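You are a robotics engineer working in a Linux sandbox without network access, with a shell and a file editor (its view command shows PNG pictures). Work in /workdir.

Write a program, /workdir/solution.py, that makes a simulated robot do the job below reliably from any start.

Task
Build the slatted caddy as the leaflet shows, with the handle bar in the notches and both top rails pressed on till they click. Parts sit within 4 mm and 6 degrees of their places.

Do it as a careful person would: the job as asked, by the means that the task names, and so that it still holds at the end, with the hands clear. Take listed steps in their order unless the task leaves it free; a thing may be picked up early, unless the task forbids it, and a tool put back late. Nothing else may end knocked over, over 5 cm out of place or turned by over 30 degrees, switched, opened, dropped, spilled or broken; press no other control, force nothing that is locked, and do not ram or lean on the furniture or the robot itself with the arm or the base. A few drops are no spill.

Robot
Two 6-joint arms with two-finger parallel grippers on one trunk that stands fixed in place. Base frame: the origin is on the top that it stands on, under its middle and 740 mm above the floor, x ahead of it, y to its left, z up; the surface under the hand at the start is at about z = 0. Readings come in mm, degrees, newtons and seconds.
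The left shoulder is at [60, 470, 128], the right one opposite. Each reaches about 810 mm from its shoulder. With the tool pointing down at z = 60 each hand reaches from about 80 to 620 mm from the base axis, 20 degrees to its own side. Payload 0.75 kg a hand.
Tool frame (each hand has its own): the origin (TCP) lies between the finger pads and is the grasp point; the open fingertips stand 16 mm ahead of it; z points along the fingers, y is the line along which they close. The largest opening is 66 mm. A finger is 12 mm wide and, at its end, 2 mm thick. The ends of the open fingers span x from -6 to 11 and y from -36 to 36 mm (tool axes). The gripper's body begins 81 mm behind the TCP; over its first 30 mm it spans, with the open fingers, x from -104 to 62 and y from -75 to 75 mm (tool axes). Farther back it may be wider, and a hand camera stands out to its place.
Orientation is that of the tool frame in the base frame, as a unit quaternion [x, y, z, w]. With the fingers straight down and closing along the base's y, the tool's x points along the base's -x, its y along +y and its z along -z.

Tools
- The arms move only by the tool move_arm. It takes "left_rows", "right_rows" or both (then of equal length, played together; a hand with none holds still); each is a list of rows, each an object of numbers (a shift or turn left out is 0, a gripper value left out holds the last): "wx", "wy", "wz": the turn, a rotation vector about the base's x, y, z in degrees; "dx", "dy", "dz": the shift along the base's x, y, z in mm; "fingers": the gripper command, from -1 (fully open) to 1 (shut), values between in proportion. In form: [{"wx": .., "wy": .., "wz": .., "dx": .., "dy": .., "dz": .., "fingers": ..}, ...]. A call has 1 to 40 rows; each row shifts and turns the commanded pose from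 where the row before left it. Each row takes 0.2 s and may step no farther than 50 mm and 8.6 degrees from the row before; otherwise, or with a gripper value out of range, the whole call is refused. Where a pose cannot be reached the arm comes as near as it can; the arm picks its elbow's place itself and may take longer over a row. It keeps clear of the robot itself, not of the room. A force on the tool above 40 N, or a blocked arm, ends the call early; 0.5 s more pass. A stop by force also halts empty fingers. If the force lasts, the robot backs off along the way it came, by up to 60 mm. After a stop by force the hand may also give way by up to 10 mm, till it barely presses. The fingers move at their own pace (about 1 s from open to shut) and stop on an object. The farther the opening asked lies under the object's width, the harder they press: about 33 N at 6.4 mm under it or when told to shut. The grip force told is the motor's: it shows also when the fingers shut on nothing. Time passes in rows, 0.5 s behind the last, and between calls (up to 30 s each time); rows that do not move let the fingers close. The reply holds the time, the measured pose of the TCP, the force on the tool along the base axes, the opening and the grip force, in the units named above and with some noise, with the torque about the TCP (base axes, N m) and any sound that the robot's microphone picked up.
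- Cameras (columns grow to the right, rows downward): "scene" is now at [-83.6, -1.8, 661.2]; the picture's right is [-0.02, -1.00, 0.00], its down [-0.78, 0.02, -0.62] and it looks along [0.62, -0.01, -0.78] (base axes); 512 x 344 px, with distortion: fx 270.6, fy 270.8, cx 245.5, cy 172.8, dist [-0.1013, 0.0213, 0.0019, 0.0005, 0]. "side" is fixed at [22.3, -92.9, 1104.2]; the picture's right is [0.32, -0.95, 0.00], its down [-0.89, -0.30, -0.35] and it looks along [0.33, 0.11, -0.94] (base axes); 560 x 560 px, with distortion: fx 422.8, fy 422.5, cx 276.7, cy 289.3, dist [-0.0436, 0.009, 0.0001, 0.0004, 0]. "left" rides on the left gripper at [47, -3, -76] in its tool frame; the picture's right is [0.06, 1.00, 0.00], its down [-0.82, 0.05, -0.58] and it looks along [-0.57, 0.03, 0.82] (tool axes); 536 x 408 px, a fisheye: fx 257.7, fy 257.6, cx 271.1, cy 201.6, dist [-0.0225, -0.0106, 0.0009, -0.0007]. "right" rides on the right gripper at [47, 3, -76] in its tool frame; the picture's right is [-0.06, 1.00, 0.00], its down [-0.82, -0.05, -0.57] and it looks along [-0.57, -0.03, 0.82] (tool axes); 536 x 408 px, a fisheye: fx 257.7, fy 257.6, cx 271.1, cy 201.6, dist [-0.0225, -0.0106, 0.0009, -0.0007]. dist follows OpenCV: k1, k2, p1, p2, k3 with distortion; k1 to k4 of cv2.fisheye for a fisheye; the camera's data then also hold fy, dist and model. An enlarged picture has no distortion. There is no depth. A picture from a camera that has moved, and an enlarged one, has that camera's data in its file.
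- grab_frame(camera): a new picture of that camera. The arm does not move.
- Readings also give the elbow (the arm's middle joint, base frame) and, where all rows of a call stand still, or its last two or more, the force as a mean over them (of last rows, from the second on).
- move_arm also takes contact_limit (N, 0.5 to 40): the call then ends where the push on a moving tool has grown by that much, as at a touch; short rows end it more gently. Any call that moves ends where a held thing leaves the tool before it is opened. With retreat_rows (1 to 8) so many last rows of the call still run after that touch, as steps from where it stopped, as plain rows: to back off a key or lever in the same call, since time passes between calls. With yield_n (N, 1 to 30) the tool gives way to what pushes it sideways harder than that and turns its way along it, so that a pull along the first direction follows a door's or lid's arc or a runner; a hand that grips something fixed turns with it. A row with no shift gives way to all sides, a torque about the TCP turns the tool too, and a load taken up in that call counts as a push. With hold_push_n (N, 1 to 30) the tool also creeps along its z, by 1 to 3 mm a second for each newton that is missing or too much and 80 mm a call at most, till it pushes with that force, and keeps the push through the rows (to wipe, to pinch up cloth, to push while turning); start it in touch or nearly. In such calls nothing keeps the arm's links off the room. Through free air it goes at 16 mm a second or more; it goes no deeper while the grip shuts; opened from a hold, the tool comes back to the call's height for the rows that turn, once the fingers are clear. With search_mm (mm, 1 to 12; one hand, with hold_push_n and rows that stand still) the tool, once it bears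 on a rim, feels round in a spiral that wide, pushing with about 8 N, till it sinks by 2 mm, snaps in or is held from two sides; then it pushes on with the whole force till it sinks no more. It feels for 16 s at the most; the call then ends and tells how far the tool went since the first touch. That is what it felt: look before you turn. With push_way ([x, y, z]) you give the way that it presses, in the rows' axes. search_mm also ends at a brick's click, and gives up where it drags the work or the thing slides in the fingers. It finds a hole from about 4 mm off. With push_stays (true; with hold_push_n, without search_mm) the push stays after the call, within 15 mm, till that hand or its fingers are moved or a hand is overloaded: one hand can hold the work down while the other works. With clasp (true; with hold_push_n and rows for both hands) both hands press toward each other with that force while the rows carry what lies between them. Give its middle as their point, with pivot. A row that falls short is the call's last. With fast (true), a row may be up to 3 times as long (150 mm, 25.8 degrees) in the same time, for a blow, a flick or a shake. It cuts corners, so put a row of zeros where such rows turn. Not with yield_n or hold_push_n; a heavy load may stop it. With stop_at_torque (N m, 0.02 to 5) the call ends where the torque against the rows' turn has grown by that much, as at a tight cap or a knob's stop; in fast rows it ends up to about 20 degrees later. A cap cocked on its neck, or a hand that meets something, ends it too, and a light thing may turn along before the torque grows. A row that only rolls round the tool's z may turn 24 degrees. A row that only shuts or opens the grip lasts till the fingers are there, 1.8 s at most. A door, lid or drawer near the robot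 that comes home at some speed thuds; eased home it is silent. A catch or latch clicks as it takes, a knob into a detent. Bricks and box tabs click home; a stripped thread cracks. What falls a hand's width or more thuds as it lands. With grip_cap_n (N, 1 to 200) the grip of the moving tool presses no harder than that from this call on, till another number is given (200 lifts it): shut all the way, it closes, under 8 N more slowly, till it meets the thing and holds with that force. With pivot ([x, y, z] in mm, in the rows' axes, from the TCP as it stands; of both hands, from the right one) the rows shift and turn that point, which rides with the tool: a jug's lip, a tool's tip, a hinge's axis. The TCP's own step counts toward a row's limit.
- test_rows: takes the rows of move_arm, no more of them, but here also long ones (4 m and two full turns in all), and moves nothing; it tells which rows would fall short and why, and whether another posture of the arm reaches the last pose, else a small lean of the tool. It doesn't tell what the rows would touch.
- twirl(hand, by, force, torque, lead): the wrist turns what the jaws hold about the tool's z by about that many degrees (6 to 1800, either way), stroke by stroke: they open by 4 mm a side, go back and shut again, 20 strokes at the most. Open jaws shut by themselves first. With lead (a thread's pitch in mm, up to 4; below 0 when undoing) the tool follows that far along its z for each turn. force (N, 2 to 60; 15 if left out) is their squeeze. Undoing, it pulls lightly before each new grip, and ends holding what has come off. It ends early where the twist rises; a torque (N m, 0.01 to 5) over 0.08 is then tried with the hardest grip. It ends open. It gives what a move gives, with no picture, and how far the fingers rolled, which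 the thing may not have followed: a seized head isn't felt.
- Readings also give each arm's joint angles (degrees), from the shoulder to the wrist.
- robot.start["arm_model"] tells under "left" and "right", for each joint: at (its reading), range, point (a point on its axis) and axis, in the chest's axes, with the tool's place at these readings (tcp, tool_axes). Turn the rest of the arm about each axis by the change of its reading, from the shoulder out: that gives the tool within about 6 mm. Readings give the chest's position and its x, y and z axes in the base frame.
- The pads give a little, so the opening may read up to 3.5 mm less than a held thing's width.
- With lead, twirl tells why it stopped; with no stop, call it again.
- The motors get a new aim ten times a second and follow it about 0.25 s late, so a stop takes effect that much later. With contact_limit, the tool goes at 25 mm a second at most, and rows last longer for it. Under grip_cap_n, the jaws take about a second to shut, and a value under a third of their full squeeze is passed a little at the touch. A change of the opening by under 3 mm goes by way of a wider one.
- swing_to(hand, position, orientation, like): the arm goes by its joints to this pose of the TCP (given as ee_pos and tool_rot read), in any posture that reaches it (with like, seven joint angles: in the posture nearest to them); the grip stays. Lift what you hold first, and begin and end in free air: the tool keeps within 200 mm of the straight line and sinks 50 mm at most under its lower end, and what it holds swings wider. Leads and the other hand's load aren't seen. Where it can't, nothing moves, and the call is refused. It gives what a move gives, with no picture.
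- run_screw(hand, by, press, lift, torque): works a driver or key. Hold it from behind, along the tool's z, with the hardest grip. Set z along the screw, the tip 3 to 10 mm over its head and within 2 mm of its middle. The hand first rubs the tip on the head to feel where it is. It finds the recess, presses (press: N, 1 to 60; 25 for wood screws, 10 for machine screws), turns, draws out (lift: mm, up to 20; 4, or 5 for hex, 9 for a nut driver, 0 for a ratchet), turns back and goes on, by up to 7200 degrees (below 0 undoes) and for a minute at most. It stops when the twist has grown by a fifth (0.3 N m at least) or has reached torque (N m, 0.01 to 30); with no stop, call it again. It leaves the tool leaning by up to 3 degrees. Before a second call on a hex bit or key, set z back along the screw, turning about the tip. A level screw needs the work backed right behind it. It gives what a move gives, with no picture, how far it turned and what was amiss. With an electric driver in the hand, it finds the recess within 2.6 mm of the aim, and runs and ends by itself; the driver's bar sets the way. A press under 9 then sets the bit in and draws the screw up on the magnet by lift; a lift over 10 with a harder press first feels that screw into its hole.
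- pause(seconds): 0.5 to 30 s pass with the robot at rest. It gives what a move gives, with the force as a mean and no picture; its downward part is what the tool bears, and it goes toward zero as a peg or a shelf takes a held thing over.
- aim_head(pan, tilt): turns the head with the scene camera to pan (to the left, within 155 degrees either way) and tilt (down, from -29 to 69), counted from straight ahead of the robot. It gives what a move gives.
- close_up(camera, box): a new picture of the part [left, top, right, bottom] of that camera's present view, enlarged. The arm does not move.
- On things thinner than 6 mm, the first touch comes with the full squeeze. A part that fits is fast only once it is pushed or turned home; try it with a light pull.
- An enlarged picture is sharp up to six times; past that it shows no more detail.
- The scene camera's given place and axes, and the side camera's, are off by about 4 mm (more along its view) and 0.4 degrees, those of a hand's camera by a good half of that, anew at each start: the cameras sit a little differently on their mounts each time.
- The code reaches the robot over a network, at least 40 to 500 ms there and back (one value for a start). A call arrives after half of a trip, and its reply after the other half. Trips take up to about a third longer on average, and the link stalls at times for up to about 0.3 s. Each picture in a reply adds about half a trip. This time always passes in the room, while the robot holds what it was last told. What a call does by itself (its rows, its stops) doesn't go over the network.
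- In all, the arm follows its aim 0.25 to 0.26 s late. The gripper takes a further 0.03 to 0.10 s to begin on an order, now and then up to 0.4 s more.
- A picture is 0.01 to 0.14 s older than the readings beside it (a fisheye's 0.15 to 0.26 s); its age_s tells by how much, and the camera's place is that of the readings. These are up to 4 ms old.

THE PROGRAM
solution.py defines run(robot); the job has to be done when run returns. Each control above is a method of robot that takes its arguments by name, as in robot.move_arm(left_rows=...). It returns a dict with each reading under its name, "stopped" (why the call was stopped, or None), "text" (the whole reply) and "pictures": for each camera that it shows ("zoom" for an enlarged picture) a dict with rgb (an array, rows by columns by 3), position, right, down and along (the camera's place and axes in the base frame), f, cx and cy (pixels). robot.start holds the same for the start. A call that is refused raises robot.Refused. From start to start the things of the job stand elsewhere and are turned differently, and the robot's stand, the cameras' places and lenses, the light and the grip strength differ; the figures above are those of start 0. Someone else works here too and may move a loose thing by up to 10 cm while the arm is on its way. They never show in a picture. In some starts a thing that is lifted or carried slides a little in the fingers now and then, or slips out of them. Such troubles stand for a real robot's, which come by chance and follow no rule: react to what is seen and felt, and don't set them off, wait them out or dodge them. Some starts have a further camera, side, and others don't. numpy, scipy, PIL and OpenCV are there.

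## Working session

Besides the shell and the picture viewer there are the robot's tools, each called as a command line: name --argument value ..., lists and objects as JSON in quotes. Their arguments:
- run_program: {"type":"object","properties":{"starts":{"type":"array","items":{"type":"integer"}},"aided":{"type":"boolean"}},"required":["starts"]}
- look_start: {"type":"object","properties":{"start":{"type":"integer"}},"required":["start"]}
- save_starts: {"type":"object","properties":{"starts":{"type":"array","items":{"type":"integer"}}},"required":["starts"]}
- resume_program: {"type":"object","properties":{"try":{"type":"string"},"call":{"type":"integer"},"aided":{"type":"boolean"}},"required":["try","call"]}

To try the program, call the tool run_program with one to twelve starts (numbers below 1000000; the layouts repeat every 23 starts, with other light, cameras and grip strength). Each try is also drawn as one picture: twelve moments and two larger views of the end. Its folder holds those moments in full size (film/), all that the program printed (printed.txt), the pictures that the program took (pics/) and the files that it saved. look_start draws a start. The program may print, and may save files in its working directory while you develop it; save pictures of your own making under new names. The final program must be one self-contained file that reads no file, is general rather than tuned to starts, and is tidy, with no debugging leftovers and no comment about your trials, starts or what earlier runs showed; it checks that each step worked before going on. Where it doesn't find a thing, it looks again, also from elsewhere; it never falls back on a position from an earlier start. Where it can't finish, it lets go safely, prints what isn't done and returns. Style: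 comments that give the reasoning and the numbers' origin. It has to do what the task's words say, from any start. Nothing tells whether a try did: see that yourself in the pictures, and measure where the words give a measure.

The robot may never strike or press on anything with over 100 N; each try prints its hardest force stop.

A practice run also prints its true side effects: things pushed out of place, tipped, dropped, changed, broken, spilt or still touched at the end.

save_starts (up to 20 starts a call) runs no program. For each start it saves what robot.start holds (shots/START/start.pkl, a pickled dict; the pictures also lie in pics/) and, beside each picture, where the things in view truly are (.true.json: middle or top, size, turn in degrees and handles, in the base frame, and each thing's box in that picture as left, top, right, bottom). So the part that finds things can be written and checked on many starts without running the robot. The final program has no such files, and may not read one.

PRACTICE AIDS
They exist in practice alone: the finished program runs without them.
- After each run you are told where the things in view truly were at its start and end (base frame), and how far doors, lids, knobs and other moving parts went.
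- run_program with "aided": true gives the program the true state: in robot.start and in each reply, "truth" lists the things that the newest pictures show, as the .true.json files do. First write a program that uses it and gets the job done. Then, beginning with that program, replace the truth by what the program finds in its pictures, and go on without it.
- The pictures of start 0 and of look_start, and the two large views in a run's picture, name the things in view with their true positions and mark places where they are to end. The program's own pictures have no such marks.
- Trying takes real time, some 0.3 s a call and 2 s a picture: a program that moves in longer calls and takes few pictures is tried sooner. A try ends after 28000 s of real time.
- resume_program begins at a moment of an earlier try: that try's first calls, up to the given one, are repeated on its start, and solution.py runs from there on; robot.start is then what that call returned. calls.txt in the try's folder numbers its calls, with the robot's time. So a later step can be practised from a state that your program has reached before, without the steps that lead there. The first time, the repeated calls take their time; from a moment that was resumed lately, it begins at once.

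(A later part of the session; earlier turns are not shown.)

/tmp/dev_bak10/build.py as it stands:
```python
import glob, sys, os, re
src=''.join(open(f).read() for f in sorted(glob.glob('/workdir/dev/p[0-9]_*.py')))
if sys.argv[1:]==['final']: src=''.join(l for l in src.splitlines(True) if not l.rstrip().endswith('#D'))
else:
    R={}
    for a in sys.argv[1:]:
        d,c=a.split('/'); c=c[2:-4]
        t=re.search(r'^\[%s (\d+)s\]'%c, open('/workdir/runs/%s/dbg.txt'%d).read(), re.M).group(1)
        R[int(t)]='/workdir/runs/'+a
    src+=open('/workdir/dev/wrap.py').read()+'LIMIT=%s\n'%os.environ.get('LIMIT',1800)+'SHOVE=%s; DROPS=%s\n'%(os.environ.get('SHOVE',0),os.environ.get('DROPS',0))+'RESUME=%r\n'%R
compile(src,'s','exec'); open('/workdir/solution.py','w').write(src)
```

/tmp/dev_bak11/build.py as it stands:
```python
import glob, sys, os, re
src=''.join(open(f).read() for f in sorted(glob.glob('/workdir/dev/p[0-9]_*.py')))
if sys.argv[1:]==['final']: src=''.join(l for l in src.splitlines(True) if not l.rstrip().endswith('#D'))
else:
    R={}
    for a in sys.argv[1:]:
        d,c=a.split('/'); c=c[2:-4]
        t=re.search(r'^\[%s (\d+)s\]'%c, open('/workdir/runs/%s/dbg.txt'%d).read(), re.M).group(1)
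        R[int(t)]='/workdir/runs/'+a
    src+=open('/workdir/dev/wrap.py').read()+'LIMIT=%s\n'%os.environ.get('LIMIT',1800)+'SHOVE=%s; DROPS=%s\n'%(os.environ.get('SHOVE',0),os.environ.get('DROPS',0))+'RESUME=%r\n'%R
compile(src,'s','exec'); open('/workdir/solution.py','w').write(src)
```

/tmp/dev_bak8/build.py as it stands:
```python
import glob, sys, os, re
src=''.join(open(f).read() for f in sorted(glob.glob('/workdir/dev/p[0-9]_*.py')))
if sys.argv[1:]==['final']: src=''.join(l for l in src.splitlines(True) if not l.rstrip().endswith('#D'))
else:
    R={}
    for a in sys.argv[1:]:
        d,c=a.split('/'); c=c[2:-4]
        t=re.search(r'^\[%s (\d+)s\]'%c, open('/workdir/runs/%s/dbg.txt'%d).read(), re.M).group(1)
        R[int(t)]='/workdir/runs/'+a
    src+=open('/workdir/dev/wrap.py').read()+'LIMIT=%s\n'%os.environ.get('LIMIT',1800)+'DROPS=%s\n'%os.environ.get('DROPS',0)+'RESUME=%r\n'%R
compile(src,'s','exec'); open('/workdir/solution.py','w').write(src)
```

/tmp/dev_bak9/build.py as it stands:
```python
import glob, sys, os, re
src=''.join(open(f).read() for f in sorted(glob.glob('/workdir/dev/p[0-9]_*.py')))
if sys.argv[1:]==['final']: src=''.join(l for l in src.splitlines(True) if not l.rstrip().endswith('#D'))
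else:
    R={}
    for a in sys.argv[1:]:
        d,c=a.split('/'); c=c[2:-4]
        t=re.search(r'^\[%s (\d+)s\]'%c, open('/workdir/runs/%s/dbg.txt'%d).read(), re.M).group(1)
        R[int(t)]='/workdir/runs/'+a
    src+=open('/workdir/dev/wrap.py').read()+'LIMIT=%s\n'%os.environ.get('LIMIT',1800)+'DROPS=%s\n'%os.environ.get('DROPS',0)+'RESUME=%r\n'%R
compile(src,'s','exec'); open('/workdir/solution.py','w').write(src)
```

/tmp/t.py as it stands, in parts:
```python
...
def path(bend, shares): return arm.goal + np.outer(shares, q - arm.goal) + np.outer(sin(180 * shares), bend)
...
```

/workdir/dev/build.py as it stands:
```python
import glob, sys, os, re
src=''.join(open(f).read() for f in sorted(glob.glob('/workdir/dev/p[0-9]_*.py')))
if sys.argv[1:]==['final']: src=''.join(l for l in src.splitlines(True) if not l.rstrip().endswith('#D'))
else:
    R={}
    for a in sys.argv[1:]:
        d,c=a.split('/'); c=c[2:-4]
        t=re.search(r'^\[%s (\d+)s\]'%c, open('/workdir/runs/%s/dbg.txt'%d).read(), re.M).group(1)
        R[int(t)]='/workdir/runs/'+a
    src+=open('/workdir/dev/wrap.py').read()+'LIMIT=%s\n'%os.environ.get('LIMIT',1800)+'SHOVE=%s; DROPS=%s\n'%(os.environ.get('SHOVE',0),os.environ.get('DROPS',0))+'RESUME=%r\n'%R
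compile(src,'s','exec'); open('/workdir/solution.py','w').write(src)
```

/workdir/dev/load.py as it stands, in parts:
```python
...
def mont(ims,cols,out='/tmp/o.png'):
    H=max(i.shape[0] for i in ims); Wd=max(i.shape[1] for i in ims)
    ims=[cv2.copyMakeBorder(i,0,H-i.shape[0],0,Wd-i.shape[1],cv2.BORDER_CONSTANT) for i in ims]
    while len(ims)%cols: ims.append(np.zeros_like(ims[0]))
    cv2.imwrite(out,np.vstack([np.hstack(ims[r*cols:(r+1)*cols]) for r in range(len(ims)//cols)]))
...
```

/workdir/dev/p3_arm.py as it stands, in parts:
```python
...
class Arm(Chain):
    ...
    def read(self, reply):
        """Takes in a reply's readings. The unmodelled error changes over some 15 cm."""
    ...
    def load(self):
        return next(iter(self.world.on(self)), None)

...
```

run_program --starts '[277,278,279,280,281,282,283,284,285,286,287]'

```text
start 277: the program ran to its end; ended at 929 s after 458 calls; force stops 0; side effects: none; picture: runs/035_start277/film.png
truly, at the start (base frame, mm): caddy base middle [200.0, -48.0, 59.0], turned 175.0 degrees; long side slat middle [123.0, 211.0, 31.0], turned -76.0 degrees; plain end slat middle [389.0, -263.0, 31.0], turned -108.0 degrees; long side slat middle [174.0, 223.0, 31.0], turned -76.0 degrees; plain end slat middle [340.0, -246.0, 31.0], turned -108.0 degrees; long side slat middle [224.0, 235.0, 31.0], turned -76.0 degrees; notched end slat middle [290.0, -230.0, 31.0], turned -108.0 degrees; long side slat middle [275.0, 248.0, 31.0], turned -76.0 degrees; notched end slat middle [241.0, -213.0, 31.0], turned -108.0 degrees; handle bar middle [381.0, 357.0, 9.0], turned 87.0 degrees; top rail middle [467.0, -442.0, 8.0], turned 1.0 degrees; top rail middle [201.0, -356.0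, 8.0], turned -82.0 degrees; slat holder middle [315.0, -238.0, 10.0], turned -108.0 degrees; leaflet middle [593.0, -109.0, 133.0], turned -95.0 degrees; slat holder middle [199.0, 229.0, 10.0], turned -76.0 degrees
truly, at the end (base frame, mm): caddy base middle [243.0, 1.0, 59.0], turned 155.0 degrees; long side slat middle [270.0, 57.0, 39.0], turned 154.0 degrees; plain end slat middle [334.0, -41.0, 39.0], turned -115.0 degrees; long side slat middle [217.0, -56.0, 39.0], turned -25.0 degrees; plain end slat middle [153.0, 45.0, 39.0], turned 65.0 degrees; long side slat middle [270.0, 57.0, 84.0], turned 155.0 degrees; notched end slat middle [333.0, -43.0, 84.0], turned -115.0 degrees; long side slat middle [217.0, -56.0, 84.0], turned 155.0 degrees; notched end slat middle [153.0, 44.0, 84.0], turned -116.0 degrees; handle bar middle [244.0, 0.0, 97.0], turned 154.0 degrees; top rail middle [150.0, 45.0, 114.0], turned -25.0 degrees; top rail middle [336.0, -43.0, 114.0], turned 155.0 degrees; slat holder middle [315.0, -238.0, 10.0], turned -108.0 degrees; slat holder middle [199.0, 229.0, 10.0], turned -76.0 degrees
Setback: the base is not where it was.
Setback: the right arm was held up (stopped in row 9 (right hand): the held thing left the tool; the commanded pose is now the measured one).
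Setback: the right arm was held up (stopped in row 9 (right hand): the held thing left the tool; the commanded pose is now the measured one).
The caddy is built.

start 278: the program ran to its end; ended at 808 s after 425 calls; force stops 0; side effects: none; picture: runs/035_start278/film.png
truly, at the start (base frame, mm): caddy base middle [308.0, -45.0, 59.0], turned 29.0 degrees; long side slat middle [103.0, 195.0, 31.0], turned -89.0 degrees; plain end slat middle [379.0, -269.0, 31.0], turned -96.0 degrees; long side slat middle [155.0, 196.0, 31.0], turned -89.0 degrees; plain end slat middle [327.0, -263.0, 31.0], turned -96.0 degrees; long side slat middle [207.0, 198.0, 31.0], turned -89.0 degrees; notched end slat middle [276.0, -258.0, 31.0], turned -96.0 degrees; long side slat middle [259.0, 199.0, 31.0], turned -89.0 degrees; notched end slat middle [224.0, -253.0, 31.0], turned -96.0 degrees; handle bar middle [421.0, 343.0, 9.0], turned -73.0 degrees; top rail middle [400.0, -369.0, 8.0], turned 97.0 degrees; top rail middle [242.0, -466.0, 8.0], turned -91.0 degrees; slat holder middle [302.0, -261.0, 10.0], turned -96.0 degrees; leaflet middle [602.0, -90.0, 133.0], turned -89.0 degrees; slat holder middle [181.0, 197.0, 10.0], turned -89.0 degrees
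truly, at the end (base frame, mm): caddy base middle [230.0, -32.0, 59.0], turned -38.0 degrees; long side slat middle [268.0, 16.0, 39.0], turned -38.0 degrees; plain end slat middle [151.0, 30.0, 39.0], turned 52.0 degrees; long side slat middle [193.0, -82.0, 39.0], turned 142.0 degrees; plain end slat middle [308.0, -94.0, 39.0], turned -127.0 degrees; long side slat middle [268.0, 16.0, 84.0], turned 142.0 degrees; notched end slat middle [150.0, 29.0, 84.0], turned -128.0 degrees; long side slat middle [192.0, -82.0, 84.0], turned 142.0 degrees; notched end slat middle [308.0, -94.0, 84.0], turned 52.0 degrees; handle bar middle [229.0, -32.0, 97.0], turned -38.0 degrees; top rail middle [311.0, -95.0, 114.0], turned 143.0 degrees; top rail middle [148.0, 31.0, 114.0], turned 142.0 degrees; slat holder middle [301.0, -261.0, 10.0], turned -96.0 degrees
Setback: the right arm was held up (stopped in row 12 (right hand): the held thing left the tool; the commanded pose is now the measured one).
The caddy is built.

start 279: the program ran to its end; ended at 832 s after 419 calls; force stops 0; side effects: none; picture: runs/035_start279/film.png
truly, at the start (base frame, mm): caddy base middle [285.0, -46.0, 59.0], turned -131.0 degrees; long side slat middle [163.0, 271.0, 31.0], turned -105.0 degrees; plain end slat middle [404.0, -262.0, 31.0], turned -91.0 degrees; long side slat middle [214.0, 257.0, 31.0], turned -105.0 degrees; plain end slat middle [352.0, -261.0, 31.0], turned -91.0 degrees; long side slat middle [264.0, 244.0, 31.0], turned -105.0 degrees; notched end slat middle [300.0, -260.0, 31.0], turned -91.0 degrees; long side slat middle [314.0, 231.0, 31.0], turned -105.0 degrees; notched end slat middle [248.0, -259.0, 31.0], turned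 -91.0 degrees; handle bar middle [468.0, 291.0, 9.0], turned -129.0 degrees; top rail middle [76.0, -321.0, 8.0], turned -76.0 degrees; top rail middle [268.0, -499.0, 8.0], turned 25.0 degrees; slat holder middle [239.0, 251.0, 10.0], turned -105.0 degrees; slat holder middle [326.0, -261.0, 10.0], turned -91.0 degrees; leaflet middle [625.0, -121.0, 133.0], turned -92.0 degrees
truly, at the end (base frame, mm): caddy base middle [227.0, 6.0, 59.0], turned 147.0 degrees; long side slat middle [262.0, 58.0, 39.0], turned 147.0 degrees; plain end slat middle [143.0, 62.0, 39.0], turned 57.0 degrees; long side slat middle [193.0, -46.0, 39.0], turned 147.0 degrees; plain end slat middle [310.0, -49.0, 39.0], turned -123.0 degrees; long side slat middle [261.0, 57.0, 84.0], turned -33.0 degrees; notched end slat middle [310.0, -50.0, 84.0], turned -123.0 degrees; long side slat middle [194.0, -46.0, 84.0], turned -34.0 degrees; notched end slat middle [143.0, 60.0, 84.0], turned 57.0 degrees; handle bar middle [227.0, 5.0, 97.0], turned -33.0 degrees; top rail middle [141.0, 63.0, 114.0], turned 147.0 degrees; top rail middle [313.0, -50.0, 114.0], turned -33.0 degrees; slat holder middle [239.0, 251.0, 10.0], turned -105.0 degrees; slat holder middle [326.0, -261.0, 10.0], turned -91.0 degrees
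Setback: the right arm was held up (stopped in row 12 (right hand): the held thing left the tool; the commanded pose is now the measured one).
The caddy is built.

start 280: the program ran to its end; ended at 730 s after 389 calls; force stops 0; side effects: none; picture: runs/035_start280/film.png
truly, at the start (base frame, mm): caddy base middle [270.0, -26.0, 59.0], turned 11.0 degrees; long side slat middle [219.0, 215.0, 31.0], turned -68.0 degrees; plain end slat middle [407.0, -256.0, 31.0], turned -111.0 degrees; long side slat middle [267.0, 235.0, 31.0], turned -68.0 degrees; plain end slat middle [359.0, -237.0, 31.0], turned -111.0 degrees; long side slat middle [315.0, 254.0, 31.0], turned -68.0 degrees; notched end slat middle [310.0, -219.0, 31.0], turned -111.0 degrees; long side slat middle [364.0, 273.0, 31.0], turned -68.0 degrees; notched end slat middle [262.0, -200.0, 31.0], turned -111.0 degrees; handle bar middle [481.0, 266.0, 9.0], turned -80.0 degrees; top rail middle [72.0, -282.0, 8.0], turned 140.0 degrees; top rail middle [390.0, -390.0, 8.0], turned -103.0 degrees; slat holder middle [291.0, 244.0, 10.0], turned -68.0 degrees; slat holder middle [334.0, -228.0, 10.0], turned -111.0 degrees; leaflet middle [592.0, -69.0, 133.0], turned -91.0 degrees
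truly, at the end (base frame, mm): caddy base middle [235.0, 15.0, 59.0], turned -27.0 degrees; long side slat middle [264.0, 69.0, 39.0], turned 153.0 degrees; plain end slat middle [146.0, 61.0, 39.0], turned 63.0 degrees; long side slat middle [207.0, -42.0, 39.0], turned -27.0 degrees; plain end slat middle [324.0, -30.0, 39.0], turned -117.0 degrees; long side slat middle [264.0, 69.0, 84.0], turned 153.0 degrees; notched end slat middle [145.0, 60.0, 84.0], turned -117.0 degrees; long side slat middle [207.0, -41.0, 84.0], turned -28.0 degrees; notched end slat middle [324.0, -33.0, 84.0], turned -117.0 degrees; handle bar middle [235.0, 13.0, 97.0], turned -27.0 degrees; top rail middle [326.0, -33.0, 114.0], turned -27.0 degrees; top rail middle [143.0, 62.0, 114.0], turned -27.0 degrees; slat holder middle [291.0, 244.0, 10.0], turned -68.0 degrees; slat holder middle [334.0, -228.0, 10.0], turned -111.0 degrees
The caddy is built.

start 281: the program ran to its end; ended at 813 s after 403 calls; force stops 0; side effects: none; picture: runs/035_start281/film.png
truly, at the start (base frame, mm): caddy base middle [224.0, -31.0, 59.0], turned 157.0 degrees; long side slat middle [111.0, 248.0, 31.0], turned -95.0 degrees; plain end slat middle [368.0, -334.0, 31.0], turned -103.0 degrees; long side slat middle [163.0, 243.0, 31.0], turned -95.0 degrees; plain end slat middle [317.0, -322.0, 31.0], turned -103.0 degrees; long side slat middle [214.0, 239.0, 31.0], turned -95.0 degrees; notched end slat middle [266.0, -311.0, 31.0], turned -103.0 degrees; long side slat middle [266.0, 235.0, 31.0], turned -95.0 degrees; notched end slat middle [215.0, -300.0, 31.0], turned -103.0 degrees; handle bar middle [394.0, 238.0, 9.0], turned -115.0 degrees;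 top rail middle [466.0, -313.0, 8.0], turned -156.0 degrees; top rail middle [336.0, -508.0, 8.0], turned -161.0 degrees; slat holder middle [189.0, 241.0, 10.0], turned -95.0 degrees; slat holder middle [291.0, -317.0, 10.0], turned -103.0 degrees; leaflet middle [615.0, 26.0, 133.0], turned -90.0 degrees
truly, at the end (base frame, mm): caddy base middle [222.0, -2.0, 59.0], turned 148.0 degrees; long side slat middle [255.0, 50.0, 39.0], turned 148.0 degrees; plain end slat middle [138.0, 52.0, 39.0], turned 58.0 degrees; long side slat middle [190.0, -55.0, 39.0], turned 148.0 degrees; plain end slat middle [307.0, -55.0, 39.0], turned -122.0 degrees; long side slat middle [256.0, 50.0, 84.0], turned 148.0 degrees; notched end slat middle [137.0, 51.0, 84.0], turned 58.0 degrees; long side slat middle [189.0, -55.0, 84.0], turned 148.0 degrees; notched end slat middle [306.0, -56.0, 84.0], turned 58.0 degrees; handle bar middle [222.0, -2.0, 97.0], turned -32.0 degrees; top rail middle [135.0, 53.0, 114.0], turned -32.0 degrees; top rail middle [310.0, -56.0, 114.0], turned -32.0 degrees; slat holder middle [292.0, -317.0, 10.0], turned -103.0 degrees; slat holder middle [188.0, 241.0, 10.0], turned -95.0 degrees
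Setback: the handle bar is not where it was.
The caddy is built.

start 282: the program ran to its end; ended at 774 s after 382 calls; force stops 0; side effects: none; picture: runs/035_start282/film.png
truly, at the start (base frame, mm): caddy base middle [215.0, -64.0, 59.0], turned 110.0 degrees; long side slat middle [194.0, 189.0, 31.0], turned -72.0 degrees; plain end slat middle [321.0, -320.0, 31.0], turned -105.0 degrees; long side slat middle [244.0, 205.0, 31.0], turned -72.0 degrees; plain end slat middle [270.0, -307.0, 31.0], turned -105.0 degrees; long side slat middle [293.0, 221.0, 31.0], turned -72.0 degrees; notched end slat middle [220.0, -294.0, 31.0], turned -105.0 degrees; long side slat middle [343.0, 237.0, 31.0], turned -72.0 degrees; notched end slat middle [170.0, -280.0, 31.0], turned -105.0 degrees; handle bar middle [588.0, 296.0, 9.0], turned 133.0 degrees; top rail middle [345.0, -414.0, 8.0], turned 88.0 degrees; top rail middle [385.0, -529.0, 8.0], turned -119.0 degrees; slat holder middle [268.0, 213.0, 10.0], turned -72.0 degrees; leaflet middle [591.0, -123.0, 133.0], turned -99.0 degrees; slat holder middle [245.0, -300.0, 10.0], turned -105.0 degrees
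truly, at the end (base frame, mm): caddy base middle [215.0, -64.0, 59.0], turned 110.0 degrees; long side slat middle [274.0, -44.0, 39.0], turned -70.0 degrees; plain end slat middle [181.0, 30.0, 39.0], turned 20.0 degrees; long side slat middle [157.0, -86.0, 39.0], turned 110.0 degrees; plain end slat middle [248.0, -159.0, 39.0], turned -160.0 degrees; long side slat middle [273.0, -43.0, 84.0], turned 110.0 degrees; notched end slat middle [248.0, -159.0, 84.0], turned -160.0 degrees; long side slat middle [156.0, -85.0, 84.0], turned 110.0 degrees; handle bar middle [215.0, -65.0, 97.0], turned 110.0 degrees; top rail middle [250.0, -161.0, 114.0], turned -70.0 degrees; top rail middle [180.0, 33.0, 114.0], turned -70.0 degrees; slat holder middle [245.0, -300.0, 10.0], turned -105.0 degrees; slat holder middle [268.0, 213.0, 10.0], turned -72.0 degrees
The caddy is built.

start 283: the program ran to its end; ended at 929 s after 427 calls; force stops 0; side effects: none; picture: runs/035_start283/film.png
truly, at the start (base frame, mm): caddy base middle [277.0, -65.0, 59.0], turned -173.0 degrees; long side slat middle [124.0, 191.0, 31.0], turned -72.0 degrees; plain end slat middle [378.0, -270.0, 31.0], turned -90.0 degrees; long side slat middle [174.0, 207.0, 31.0], turned -72.0 degrees; plain end slat middle [326.0, -270.0, 31.0], turned -90.0 degrees; long side slat middle [223.0, 224.0, 31.0], turned -72.0 degrees; notched end slat middle [274.0, -270.0, 31.0], turned -90.0 degrees; long side slat middle [273.0, 240.0, 31.0], turned -72.0 degrees; notched end slat middle [222.0, -270.0, 31.0], turned -90.0 degrees; handle bar middle [406.0, 311.0, 9.0], turned 61.0 degrees; top rail middle [47.0, -240.0, 8.0], turned -82.0 degrees; top rail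 middle [312.0, -396.0, 8.0], turned 89.0 degrees; leaflet middle [551.0, -55.0, 133.0], turned -97.0 degrees; slat holder middle [199.0, 216.0, 10.0], turned -72.0 degrees; slat holder middle [300.0, -270.0, 10.0], turned -90.0 degrees
truly, at the end (base frame, mm): caddy base middle [239.0, -12.0, 59.0], turned 150.0 degrees; long side slat middle [271.0, 42.0, 39.0], turned -30.0 degrees; plain end slat middle [154.0, 40.0, 39.0], turned 60.0 degrees; long side slat middle [209.0, -67.0, 39.0], turned -30.0 degrees; plain end slat middle [326.0, -63.0, 39.0], turned -120.0 degrees; long side slat middle [272.0, 40.0, 84.0], turned -30.0 degrees; notched end slat middle [153.0, 38.0, 84.0], turned -121.0 degrees; long side slat middle [209.0, -66.0, 84.0], turned 150.0 degrees; notched end slat middle [326.0, -64.0, 84.0], turned 60.0 degrees; handle bar middle [240.0, -14.0, 97.0], turned 149.0 degrees; top rail middle [328.0, -64.0, 114.0], turned 150.0 degrees; top rail middle [151.0, 40.0, 114.0], turned -30.0 degrees; slat holder middle [300.0, -270.0, 10.0], turned -90.0 degrees; slat holder middle [199.0, 216.0, 10.0], turned -72.0 degrees
Setback: the right arm was held up (stopped in row 12 (right hand): the held thing left the tool; the commanded pose is now the measured one).
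Setback: the right arm was held up (stopped in row 12 (right hand): the held thing left the tool; the commanded pose is now the measured one).
The caddy is built.

start 284: the program ran to its end; ended at 790 s after 417 calls; force stops 0; side effects: none; picture: runs/035_start284/film.png
truly, at the start (base frame, mm): caddy base middle [213.0, -52.0, 59.0], turned -24.0 degrees; long side slat middle [208.0, 185.0, 31.0], turned -69.0 degrees; plain end slat middle [299.0, -261.0, 31.0], turned -82.0 degrees; long side slat middle [257.0, 203.0, 31.0], turned -69.0 degrees; plain end slat middle [247.0, -268.0, 31.0], turned -82.0 degrees; long side slat middle [305.0, 221.0, 31.0], turned -69.0 degrees; notched end slat middle [196.0, -275.0, 31.0], turned -82.0 degrees; long side slat middle [354.0, 240.0, 31.0], turned -69.0 degrees; notched end slat middle [144.0, -281.0, 31.0], turned -82.0 degrees; handle bar middle [473.0, 349.0, 9.0], turned 94.0 degrees; top rail middle [353.0, -368.0, 8.0], turned -86.0 degrees; top rail middle [339.0, -469.0, 8.0], turned -80.0 degrees; slat holder middle [281.0, 212.0, 10.0], turned -69.0 degrees; leaflet middle [544.0, -49.0, 133.0], turned -91.0 degrees; slat holder middle [222.0, -271.0, 10.0], turned -82.0 degrees
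truly, at the end (base frame, mm): caddy base middle [228.0, -10.0, 59.0], turned -31.0 degrees; long side slat middle [261.0, 42.0, 39.0], turned -31.0 degrees; plain end slat middle [143.0, 43.0, 39.0], turned 59.0 degrees; long side slat middle [195.0, -63.0, 39.0], turned 149.0 degrees; plain end slat middle [313.0, -62.0, 39.0], turned -121.0 degrees; long side slat middle [261.0, 42.0, 84.0], turned 149.0 degrees; notched end slat middle [142.0, 42.0, 84.0], turned 59.0 degrees; long side slat middle [195.0, -63.0, 84.0], turned 148.0 degrees; notched end slat middle [313.0, -63.0, 84.0], turned 58.0 degrees; handle bar middle [226.0, -11.0, 97.0], turned 149.0 degrees; top rail middle [140.0, 44.0, 114.0], turned 149.0 degrees; top rail middle [315.0, -63.0, 114.0], turned -31.0 degrees; slat holder middle [221.0, -271.0, 10.0], turned -82.0 degrees; slat holder middle [281.0, 212.0, 10.0], turned -69.0 degrees
Setback: the base is not where it was.
Setback: the right arm was held up (stopped in row 12 (right hand): the held thing left the tool; the commanded pose is now the measured one).
The caddy is built.

start 285: the program ran to its end; ended at 866 s after 429 calls; force stops 0; side effects: none; picture: runs/035_start285/film.png
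truly, at the start (base frame, mm): caddy base middle [248.0, -36.0, 59.0], turned 173.0 degrees; long side slat middle [151.0, 160.0, 31.0], turned -53.0 degrees; plain end slat middle [359.0, -230.0, 31.0], turned -82.0 degrees; long side slat middle [192.0, 191.0, 31.0], turned -53.0 degrees; plain end slat middle [307.0, -237.0, 31.0], turned -82.0 degrees; long side slat middle [234.0, 222.0, 31.0], turned -53.0 degrees; notched end slat middle [256.0, -244.0, 31.0], turned -82.0 degrees; long side slat middle [275.0, 253.0, 31.0], turned -53.0 degrees; notched end slat middle [204.0, -251.0, 31.0], turned -82.0 degrees; handle bar middle [477.0, 315.0, 9.0], turned -24.0 degrees; top rail middle [382.0, -372.0, 8.0], turned -89.0 degrees; top rail middle [234.0, -500.0, 8.0], turned -23.0 degrees; leaflet middle [539.0, -72.0, 133.0], turned -86.0 degrees; slat holder middle [213.0, 206.0, 10.0], turned -53.0 degrees; slat holder middle [282.0, -240.0, 10.0], turned -82.0 degrees
truly, at the end (base frame, mm): caddy base middle [199.0, -22.0, 59.0], turned 157.0 degrees; long side slat middle [223.0, 35.0, 39.0], turned -23.0 degrees; plain end slat middle [106.0, 17.0, 39.0], turned 68.0 degrees; long side slat middle [175.0, -80.0, 39.0], turned 157.0 degrees; plain end slat middle [291.0, -60.0, 39.0], turned -112.0 degrees; long side slat middle [223.0, 35.0, 84.0], turned -23.0 degrees; notched end slat middle [106.0, 16.0, 84.0], turned -113.0 degrees; long side slat middle [175.0, -80.0, 84.0], turned -23.0 degrees; notched end slat middle [291.0, -61.0, 84.0], turned 67.0 degrees; handle bar middle [200.0, -22.0, 97.0], turned -23.0 degrees; top rail middle [294.0, -61.0, 114.0], turned 158.0 degrees; top rail middle [104.0, 18.0, 114.0], turned 158.0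 degrees; slat holder middle [281.0, -240.0, 10.0], turned -82.0 degrees
The caddy is built.

start 286: the program ran to its end; ended at 748 s after 411 calls; force stops 0; side effects: none; picture: runs/035_start286/film.png
truly, at the start (base frame, mm): caddy base middle [187.0, -56.0, 59.0], turned 106.0 degrees; long side slat middle [123.0, 305.0, 31.0], turned -124.0 degrees; plain end slat middle [278.0, -270.0, 31.0], turned -90.0 degrees; long side slat middle [166.0, 276.0, 31.0], turned -124.0 degrees; plain end slat middle [226.0, -270.0, 31.0], turned -90.0 degrees; long side slat middle [209.0, 247.0, 31.0], turned -124.0 degrees; notched end slat middle [174.0, -270.0, 31.0], turned -90.0 degrees; long side slat middle [252.0, 218.0, 31.0], turned -124.0 degrees; notched end slat middle [122.0, -270.0, 31.0], turned -90.0 degrees; handle bar middle [352.0, 205.0, 9.0], turned -89.0 degrees; top rail middle [276.0, -365.0, 8.0], turned -88.0 degrees; top rail middle [355.0, -504.0, 8.0], turned -163.0 degrees; leaflet middle [519.0, -85.0, 133.0], turned -90.0 degrees; slat holder middle [187.0, 261.0, 10.0], turned -124.0 degrees; slat holder middle [200.0, -270.0, 10.0], turned -90.0 degrees
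truly, at the end (base frame, mm): caddy base middle [187.0, -58.0, 59.0], turned 106.0 degrees; long side slat middle [247.0, -42.0, 39.0], turned 106.0 degrees; plain end slat middle [160.0, 39.0, 39.0], turned -164.0 degrees; long side slat middle [127.0, -76.0, 39.0], turned 106.0 degrees; plain end slat middle [214.0, -154.0, 39.0], turned -164.0 degrees; long side slat middle [247.0, -42.0, 84.0], turned 106.0 degrees; notched end slat middle [215.0, -154.0, 84.0], turned -164.0 degrees; long side slat middle [127.0, -75.0, 84.0], turned -74.0 degrees; notched end slat middle [160.0, 38.0, 84.0], turned 16.0 degrees; handle bar middle [188.0, -59.0, 97.0], turned -74.0 degrees; top rail middle [215.0, -157.0, 114.0], turned 106.0 degrees; top rail middle [158.0, 41.0, 114.0], turned -74.0 degrees; slat holder middle [200.0, -270.0, 10.0], turned -90.0 degrees; slat holder middle [187.0, 261.0, 10.0], turned -124.0 degrees
Setback: the right arm was held up (None).
Setback: the right arm was held up (None).
The caddy is built.

start 287: the program ran to its end; ended at 832 s after 404 calls; force stops 0; side effects: none; picture: runs/035_start287/film.png
truly, at the start (base frame, mm): caddy base middle [358.0, -3.0, 59.0], turned 0.0 degrees; long side slat middle [109.0, 215.0, 31.0], turned -99.0 degrees; plain end slat middle [373.0, -157.0, 31.0], turned -91.0 degrees; long side slat middle [161.0, 207.0, 31.0], turned -99.0 degrees; plain end slat middle [321.0, -156.0, 31.0], turned -91.0 degrees; long side slat middle [212.0, 199.0, 31.0], turned -99.0 degrees; notched end slat middle [269.0, -155.0, 31.0], turned -91.0 degrees; long side slat middle [263.0, 191.0, 31.0], turned -99.0 degrees; notched end slat middle [217.0, -155.0, 31.0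], turned -91.0 degrees; handle bar middle [360.0, 323.0, 9.0], turned 81.0 degrees; top rail middle [379.0, -297.0, 8.0], turned -97.0 degrees; top rail middle [371.0, -388.0, 8.0], turned -102.0 degrees; slat holder middle [295.0, -156.0, 10.0], turned -91.0 degrees; slat holder middle [186.0, 203.0, 10.0], turned -99.0 degrees; leaflet middle [624.0, 112.0, 133.0], turned -90.0 degrees
truly, at the end (base frame, mm): caddy base middle [230.0, 8.0, 59.0], turned -7.0 degrees; long side slat middle [239.0, 68.0, 39.0], turned -7.0 degrees; plain end slat middle [329.0, -5.0, 39.0], turned 83.0 degrees; long side slat middle [223.0, -55.0, 39.0], turned 173.0 degrees; plain end slat middle [130.0, 21.0, 39.0], turned -97.0 degrees; long side slat middle [238.0, 69.0, 84.0], turned -8.0 degrees; notched end slat middle [329.0, -6.0, 84.0], turned -97.0 degrees; long side slat middle [223.0, -55.0, 84.0], turned 173.0 degrees; notched end slat middle [130.0, 20.0, 84.0], turned -97.0 degrees; handle bar middle [230.0, 7.0, 97.0], turned 173.0 degrees; top rail middle [332.0, -6.0, 114.0], turned -7.0 degrees; top rail middle [127.0, 21.0, 114.0], turned -7.0 degrees
The caddy is built.
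```

```bash
cd /workdir; python - <<'E'
import cv2,glob,os
exec(open('/workdir/dev/load.py').read())
f=sorted(glob.glob('/workdir/runs/035_start282/pics/*_zoom.png'),key=lambda f:int(os.path.basename(f).split('_')[0]))
print(len(f))
mont([cv2.resize(cv2.imread(x),None,fx=.8,fy=.8) for x in (f[-1],f[-3],f[-29],f[-30],f[-42],f[-43])],3)
E
grep -n swing_to runs/035_start286/calls.txt | tr '\n' ';'
```

```text
135
1:1 6.2 s swing_to;2:2 8.5 s swing_to;72:72 147.1 s swing_to;139:139 264.7 s swing_to;204:204 376.5 s swing_to;321:321 585.4 s swing_to;328:328 604.7 s swing_to;331:331 616.5 s swing_to;408:408 739.0 s swing_to;410:410 747.8 s swing_to;
```

View /tmp/o.png

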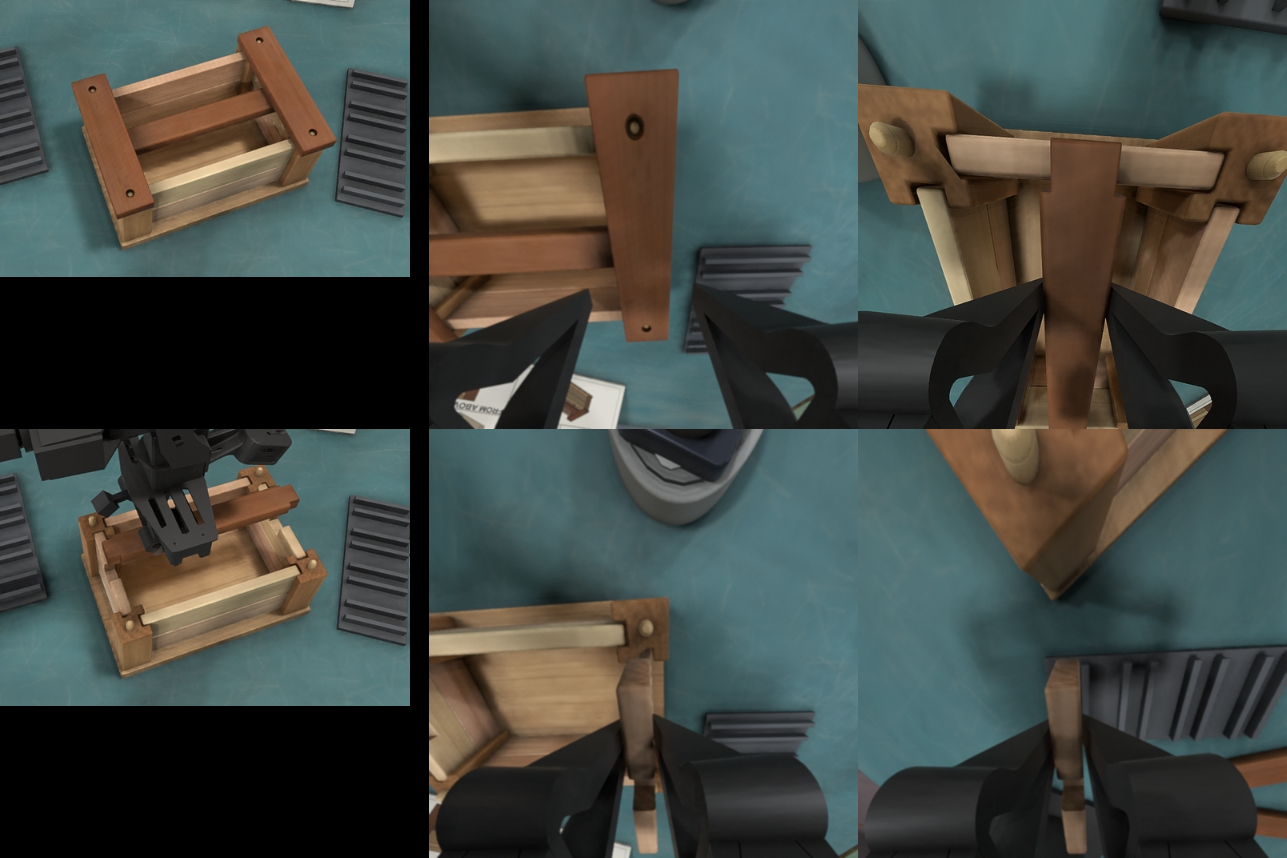

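```bash
cd /workdir && sed -n 318,340p runs/035_start286/calls.txt | tr '\n' ';'; python dev/build.py && tail -3 solution.py
```

```text
318 574.9 s close_up;319 576.9 s test_rows;320 584.6 s move_arm;321 585.4 s swing_to;322 586.5 s move_arm;323 595.2 s move_arm;324 597.5 s move_arm;325 598.5 s move_arm;326 601.0 s move_arm;327 604.0 s move_arm;328 604.7 s swing_to;329 613.4 s move_arm;330 615.8 s move_arm;331 616.5 s swing_to;332 616.6 s close_up;333 617.5 s close_up;334 617.7 s close_up;335 618.3 s test_rows;336 619.2 s move_arm;337 627.9 s move_arm;338 630.2 s move_arm;339 630.3 s close_up;340 632.2 s move_arm;LIMIT=1800
SHOVE=0; DROPS=0
RESUME={}
```

run_program --starts '[286]'

```text
start 286: the program ran to its end; ended at 692 s after 378 calls; force stops 0; side effects: none; picture: runs/036_start286/film.png
truly, at the start (base frame, mm): caddy base middle [187.0, -56.0, 59.0], turned 106.0 degrees; long side slat middle [123.0, 305.0, 31.0], turned -124.0 degrees; plain end slat middle [278.0, -270.0, 31.0], turned -90.0 degrees; long side slat middle [166.0, 276.0, 31.0], turned -124.0 degrees; plain end slat middle [226.0, -270.0, 31.0], turned -90.0 degrees; long side slat middle [209.0, 247.0, 31.0], turned -124.0 degrees; notched end slat middle [174.0, -270.0, 31.0], turned -90.0 degrees; long side slat middle [252.0, 218.0, 31.0], turned -124.0 degrees; notched end slat middle [122.0, -270.0, 31.0], turned -90.0 degrees; handle bar middle [352.0, 205.0, 9.0], turned -89.0 degrees; top rail middle [276.0, -365.0, 8.0], turned -88.0 degrees; top rail middle [355.0, -504.0, 8.0], turned -163.0 degrees; leaflet middle [519.0, -85.0, 133.0], turned -90.0 degrees; slat holder middle [187.0, 261.0, 10.0], turned -124.0 degrees; slat holder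 middle [200.0, -270.0, 10.0], turned -90.0 degrees
truly, at the end (base frame, mm): caddy base middle [187.0, -56.0, 59.0], turned 106.0 degrees; long side slat middle [247.0, -40.0, 39.0], turned 106.0 degrees; plain end slat middle [161.0, 41.0, 39.0], turned -164.0 degrees; long side slat middle [128.0, -74.0, 39.0], turned 106.0 degrees; plain end slat middle [214.0, -152.0, 39.0], turned -164.0 degrees; long side slat middle [247.0, -41.0, 84.0], turned 106.0 degrees; notched end slat middle [214.0, -153.0, 84.0], turned -165.0 degrees; long side slat middle [128.0, -74.0, 84.0], turned 105.0 degrees; notched end slat middle [160.0, 41.0, 84.0], turned 16.0 degrees; handle bar middle [187.0, -56.0, 97.0], turned -75.0 degrees; top rail middle [215.0, -155.0, 114.0], turned 106.0 degrees; top rail middle [159.0, 43.0, 114.0], turned -74.0 degrees; slat holder middle [200.0, -270.0, 10.0], turned -90.0 degrees; slat holder middle [187.0, 262.0, 10.0], turned -124.0 degrees
The caddy is built.
real 461s cpu 76s
```

```bash
cd /workdir && grep -E "PLAN pick top rail|route" runs/036_start286/dbg.txt | cut -c1-160; python - <<'E'
import json,glob,numpy as np
for l in open('/workdir/runs/036_start286/mv.txt'):
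    m=json.loads(l)
    if m['fn']=='glide' and m['side']=='right' and m['call']>295 and m['n']>15: print(m['call'],m['n'],np.round(m['q0']),np.round(m['want']),np.round(np.array(m['q'])-m['want'],1))
R=[]
for f in glob.glob('/workdir/runs/03[0-3]*/mv.txt'):
    for l in open(f):
        m=json.loads(l)
        if m['fn']=='travel' and not m['stop']: R.append((np.abs(np.array(m['q'])-m['want']).max(),f[14:-7],m['call'],m['side'],m['n'],np.round(m['q0']),np.round(m['want']),np.round(np.array(m['q'])-m['want'],1)))
R.sort(key=lambda r:-r[0]); print(len(R))
for r in R[:6]: print(*r[1:])
E
cat > solution.py <<'E'
def run(robot):
    print("\n".join(l[:400] for l in robot.start["text"].split("\n") if not l.startswith(("left", "chest", "head"))))
E
```

```text
[300 551s] PLAN pick top rail right [ 0.   0.  11.5] [ 0. -0. -1.] [ 0. -0. -1.]
[338 624s] PLAN pick top rail right [20.   0.  12.2] [-0.1 -0.  -1. ] [ 0.  -0.1 -1. ]
305 46 [-25. -25. 105.  -0. 100.   0.] [  27.  -13.  136.   -5.   58. -156.] [ 0.3 -0.1 -0.3 -0.   0.2 -0.1]
316 37 [  28.  -13.  134.   -5.   61. -155.] [ 65.   0. 101.  -5.  80.  48.] [-0.3 -0.1  0.1 -0.   0.2  0.1]
340 21 [ 65.  -1. 100.  -5.  81.  48.] [  4.  -5. 128. -12.  57.  80.] [ 0.1  0.  -0.1  0.1  0.2 -0.3]
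349 30 [  3.  -6. 127. -11.  59.  78.] [ 84.  32.  54. -10.  92.  67.] [-0.2 -0.1  0.5 -0.1 -0.1  0.3]
376 34 [ 84.  33.  40. -10. 104.  65.] [-25. -25. 105.   0. 100.   0.] [-0.2  0.1 -0.3  0.   0.   0.2]
1884
031_start258 166 left 15 [-1. 19. 73. -0. 86. -3.] [-25. -25. 105.   0. 100.   0.] [-0.2  0.9 -3.5  0.2  1.3 -0. ]
033_start19 228 right 15 [-3. 18. 75.  3. 87. -2.] [-25. -25. 105.   0. 100.   0.] [ 0.1  0.7 -2.6  0.   0.7 -0.2]
033_start17 516 right 28 [ 37.  24.  87.  24.  58. -62.] [ 86.  11.  89. -16.  64.  45.] [-2.1 -0.3 -0.1 -1.3  0.3 -1.6]
031_start258 244 right 17 [ 70.  18.  59.   0. 103.   0.] [ 29.  -7. 122.  -2.  67. -50.] [ 0.1  1.1 -1.4 -0.1  0.8  0.1]
030_start241 379 right 22 [ 32.   0. 119.  -2.  56.  40.] [ 58.  30.  57.   4.  87. -25.] [ 0.1 -0.4  1.4 -0.  -0.4 -0.4]
030_start241 93 left 35 [77. 37. 50.  1. 90. 69.] [-25. -25. 105.   0. 100.   0.] [ 0.9 -0.3  0.9 -0.  -0.5  1.3]
```

resume_program --try "035_start286" --call 324

```text
start 286: the program ran to its end; ended at 598 s after 0 calls; force stops 0; side effects: none; picture: runs/037_start286/film.png
truly, at the start (base frame, mm): caddy base middle [187.0, -56.0, 59.0], turned 106.0 degrees; long side slat middle [123.0, 305.0, 31.0], turned -124.0 degrees; plain end slat middle [278.0, -270.0, 31.0], turned -90.0 degrees; long side slat middle [166.0, 276.0, 31.0], turned -124.0 degrees; plain end slat middle [226.0, -270.0, 31.0], turned -90.0 degrees; long side slat middle [209.0, 247.0, 31.0], turned -124.0 degrees; notched end slat middle [174.0, -270.0, 31.0], turned -90.0 degrees; long side slat middle [252.0, 218.0, 31.0], turned -124.0 degrees; notched end slat middle [122.0, -270.0, 31.0], turned -90.0 degrees; handle bar middle [352.0, 205.0, 9.0], turned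 -89.0 degrees; top rail middle [276.0, -365.0, 8.0], turned -88.0 degrees; top rail middle [355.0, -504.0, 8.0], turned -163.0 degrees; leaflet middle [519.0, -85.0, 133.0], turned -90.0 degrees; slat holder middle [187.0, 261.0, 10.0], turned -124.0 degrees; slat holder middle [200.0, -270.0, 10.0], turned -90.0 degrees
truly, at the end (base frame, mm): caddy base middle [187.0, -58.0, 59.0], turned 106.0 degrees; long side slat middle [247.0, -42.0, 39.0], turned 106.0 degrees; plain end slat middle [160.0, 39.0, 39.0], turned -164.0 degrees; long side slat middle [127.0, -77.0, 39.0], turned 106.0 degrees; plain end slat middle [214.0, -154.0, 39.0], turned -164.0 degrees; long side slat middle [247.0, -43.0, 84.0], turned 106.0 degrees; notched end slat middle [216.0, -155.0, 84.0], turned -164.0 degrees; long side slat middle [127.0, -75.0, 84.0], turned -74.0 degrees; notched end slat middle [160.0, 38.0, 84.0], turned 16.0 degrees; handle bar middle [188.0, -59.0, 97.0], turned -74.0 degrees; top rail middle [276.0, -365.0, 8.0], turned -88.0 degrees; top rail middle [355.0, -504.0, 8.0], turned -163.0 degrees; slat holder middle [200.0, -270.0, 10.0], turned -90.0 degrees; leaflet middle [519.0, -85.0, 133.0], turned -90.0 degrees; slat holder middle [187.0, 261.0, 10.0], turned -124.0 degrees
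time: 597.5
right_ee_pos: [270.9, -376.6, 72.5]
right_tool_rot: [0.998, 0.047, 0.003, 0.036]
right_force: [0.3, 0.2, 0.3]
right_mean force: [-0.46, -0.32, 0.55]
right_ft_torque: [0.02, -0.03, -0.01]
right_opening: 52.5
right_gripper_force: 0.0
right_joint angles: [27.3, -14.6, 0.0, 137.2, -4.6, 58.8, -155.7]
right_elbow: [43.3, -478.0, 433.8]
right joints allow a turn about the tool's z of: [330.0, -20.0]
```

```bash
cd /workdir && cp /tmp/final_034.py solution.py; sed -n 266,290p runs/035_start286/calls.txt | tr '\n' ';'; echo; grep -E "^\[16[0-9] " runs/031_start258/dbg.txt | grep -v "  fit" | cut -c1-260; cat runs/03[0-6]*/dbg.txt | grep "TEXT" | sed -E 's/^\[[0-9]+ [0-9]+s\] //; s/[-0-9.]+/N/g' | cut -c1-150 | sort | uniq -c | sort -rn | head -14; python - <<'E'
import json,numpy as np
for r,lo,hi in (('031_start258',162,166),('033_start19',224,228)):
  for l in open('/workdir/runs/%s/mv.txt'%r):
    m=json.loads(l)
    if lo<=m['call']<=hi: print(m['call'],m['fn'],m['n'],'want',np.round(m['want'],1),'q-want',np.round(np.array(m['q'])-m['want'],1),'aim-want',np.round(np.array(m['aim'])-m['want'],1),m['stop'])
E
```

```text
266 493.9 s close_up;267 494.0 s close_up;268 496.5 s move_arm;269 497.8 s move_arm;270 497.9 s close_up;271 498.0 s close_up;272 505.0 s move_arm;273 506.3 s move_arm;274 506.4 s close_up;275 506.5 s close_up;276 510.7 s move_arm;277 511.6 s move_arm;278 514.4 s move_arm;279 514.5 s close_up;280 514.6 s close_up;281 515.9 s test_rows;282 523.9 s move_arm;283 523.9 s close_up;284 524.7 s close_up;285 524.9 s close_up;286 525.1 s close_up;287 525.7 s test_rows;288 526.7 s move_arm;289 533.0 s move_arm;290 533.0 s close_up;
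[161 299s] survey [('leaflet', [510.0, 24.0, -0.0], 0), ('base', [229.0, 4.0, 2.0], 147), ('long holder', [188.0, 240.0, -1.0], -95), ('end holder', [290.0, -320.0, -1.0], -103), ('top rail', [464.0, -316.0, 8.0], 114), ('top rail', [333.0, -512.0, 8.0], 108),
[161 299s] checkpoint
[161 299s] TROUBLE the long slat can't be put in as it is held
[161 299s] checkpoint
[163 315s] TEXT move_arm ["stopped in row 36 (left hand): the force on the tool changed by as much as was asked; the commanded pose now lies on the row's line, as far along as the tool got"]
     70 TEXT move_arm ['heard: snap']
     11 TEXT move_arm ["stopped in row N (right hand): the force on the tool changed by as much as was asked; the commanded pose now lies on the row's line, a
      6 TEXT move_arm ["stopped in row N (left hand): the force on the tool changed by as much as was asked; the commanded pose now lies on the row's line, as
      3 TEXT move_arm ['stopped in row N (right hand): the held thing left the tool; the commanded pose is now the measured one']
      2 TEXT move_arm ['stopped in row N (left hand): the held thing left the tool; the commanded pose is now the measured one']
162 travel 14 want [-1.4 18.3 68.4 -0.4 93.3 -2.6] q-want [-0.2 -0.5  0.9  0.  -0.5  0.2] aim-want [ 0.2 -0.7 -0.8 -0.  -0.   0. ] None
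163 set_down 38 want [-1.4 27.  92.2 -0.4 60.7 -2.6] q-want [ 0.  -1.9 -2.5 -0.1  3.8 -0.2] aim-want [ 0.3 -2.1 -2.3 -0.1  3.4 -0.2] stopped in row 36 (left hand): the force on the tool changed by as much as was asked; the commanded pose now lies on the row's line, as far along as the tool got
165 withdraw 14 want [-1.4 19.  75.6 -0.5 84.7 -2.8] q-want [-0.   0.2 -2.3  0.1  1.1 -0. ] aim-want [ 0.3 -1.4 -1.7  0.1  0.5  0. ] None
166 travel 15 want [-25. -25. 105.   0. 100.   0.] q-want [-0.2  0.9 -3.5  0.2  1.3 -0. ] aim-want [ 0.  -0.2 -1.2  0.   0.5 -0.2] None
224 travel 14 want [-2.7 18.1 68.8  2.5 94.1 -1.3] q-want [-0.3 -0.1 -0.2 -0.1  0.3  0.1] aim-want [ 0.2 -0.7 -0.8  0.  -0.  -0. ] None
225 set_down 39 want [-2.7 26.8 92.6  2.5 61.5 -1.3] q-want [ 0.  -2.8 -1.6  0.1  3.7 -0.3] aim-want [ 0.4 -2.8 -1.6  0.1  3.3 -0.1] stopped in row 36 (right hand): the force on the tool changed by as much as was asked; the commanded pose now lies on the row's line, as far along as the tool got
227 withdraw 14 want [-2.7 18.  76.5  2.5 86.  -1.7] q-want [-0.1 -0.3 -1.3  0.   0.7 -0.4] aim-want [ 0.4 -1.8 -0.6  0.  -0.2 -0.1] None
228 travel 15 want [-25. -25. 105.   0. 100.   0.] q-want [ 0.1  0.7 -2.6  0.   0.7 -0.2] aim-want [ 0.1 -0.6 -0.1  0.1 -0.2 -0.1] None
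```

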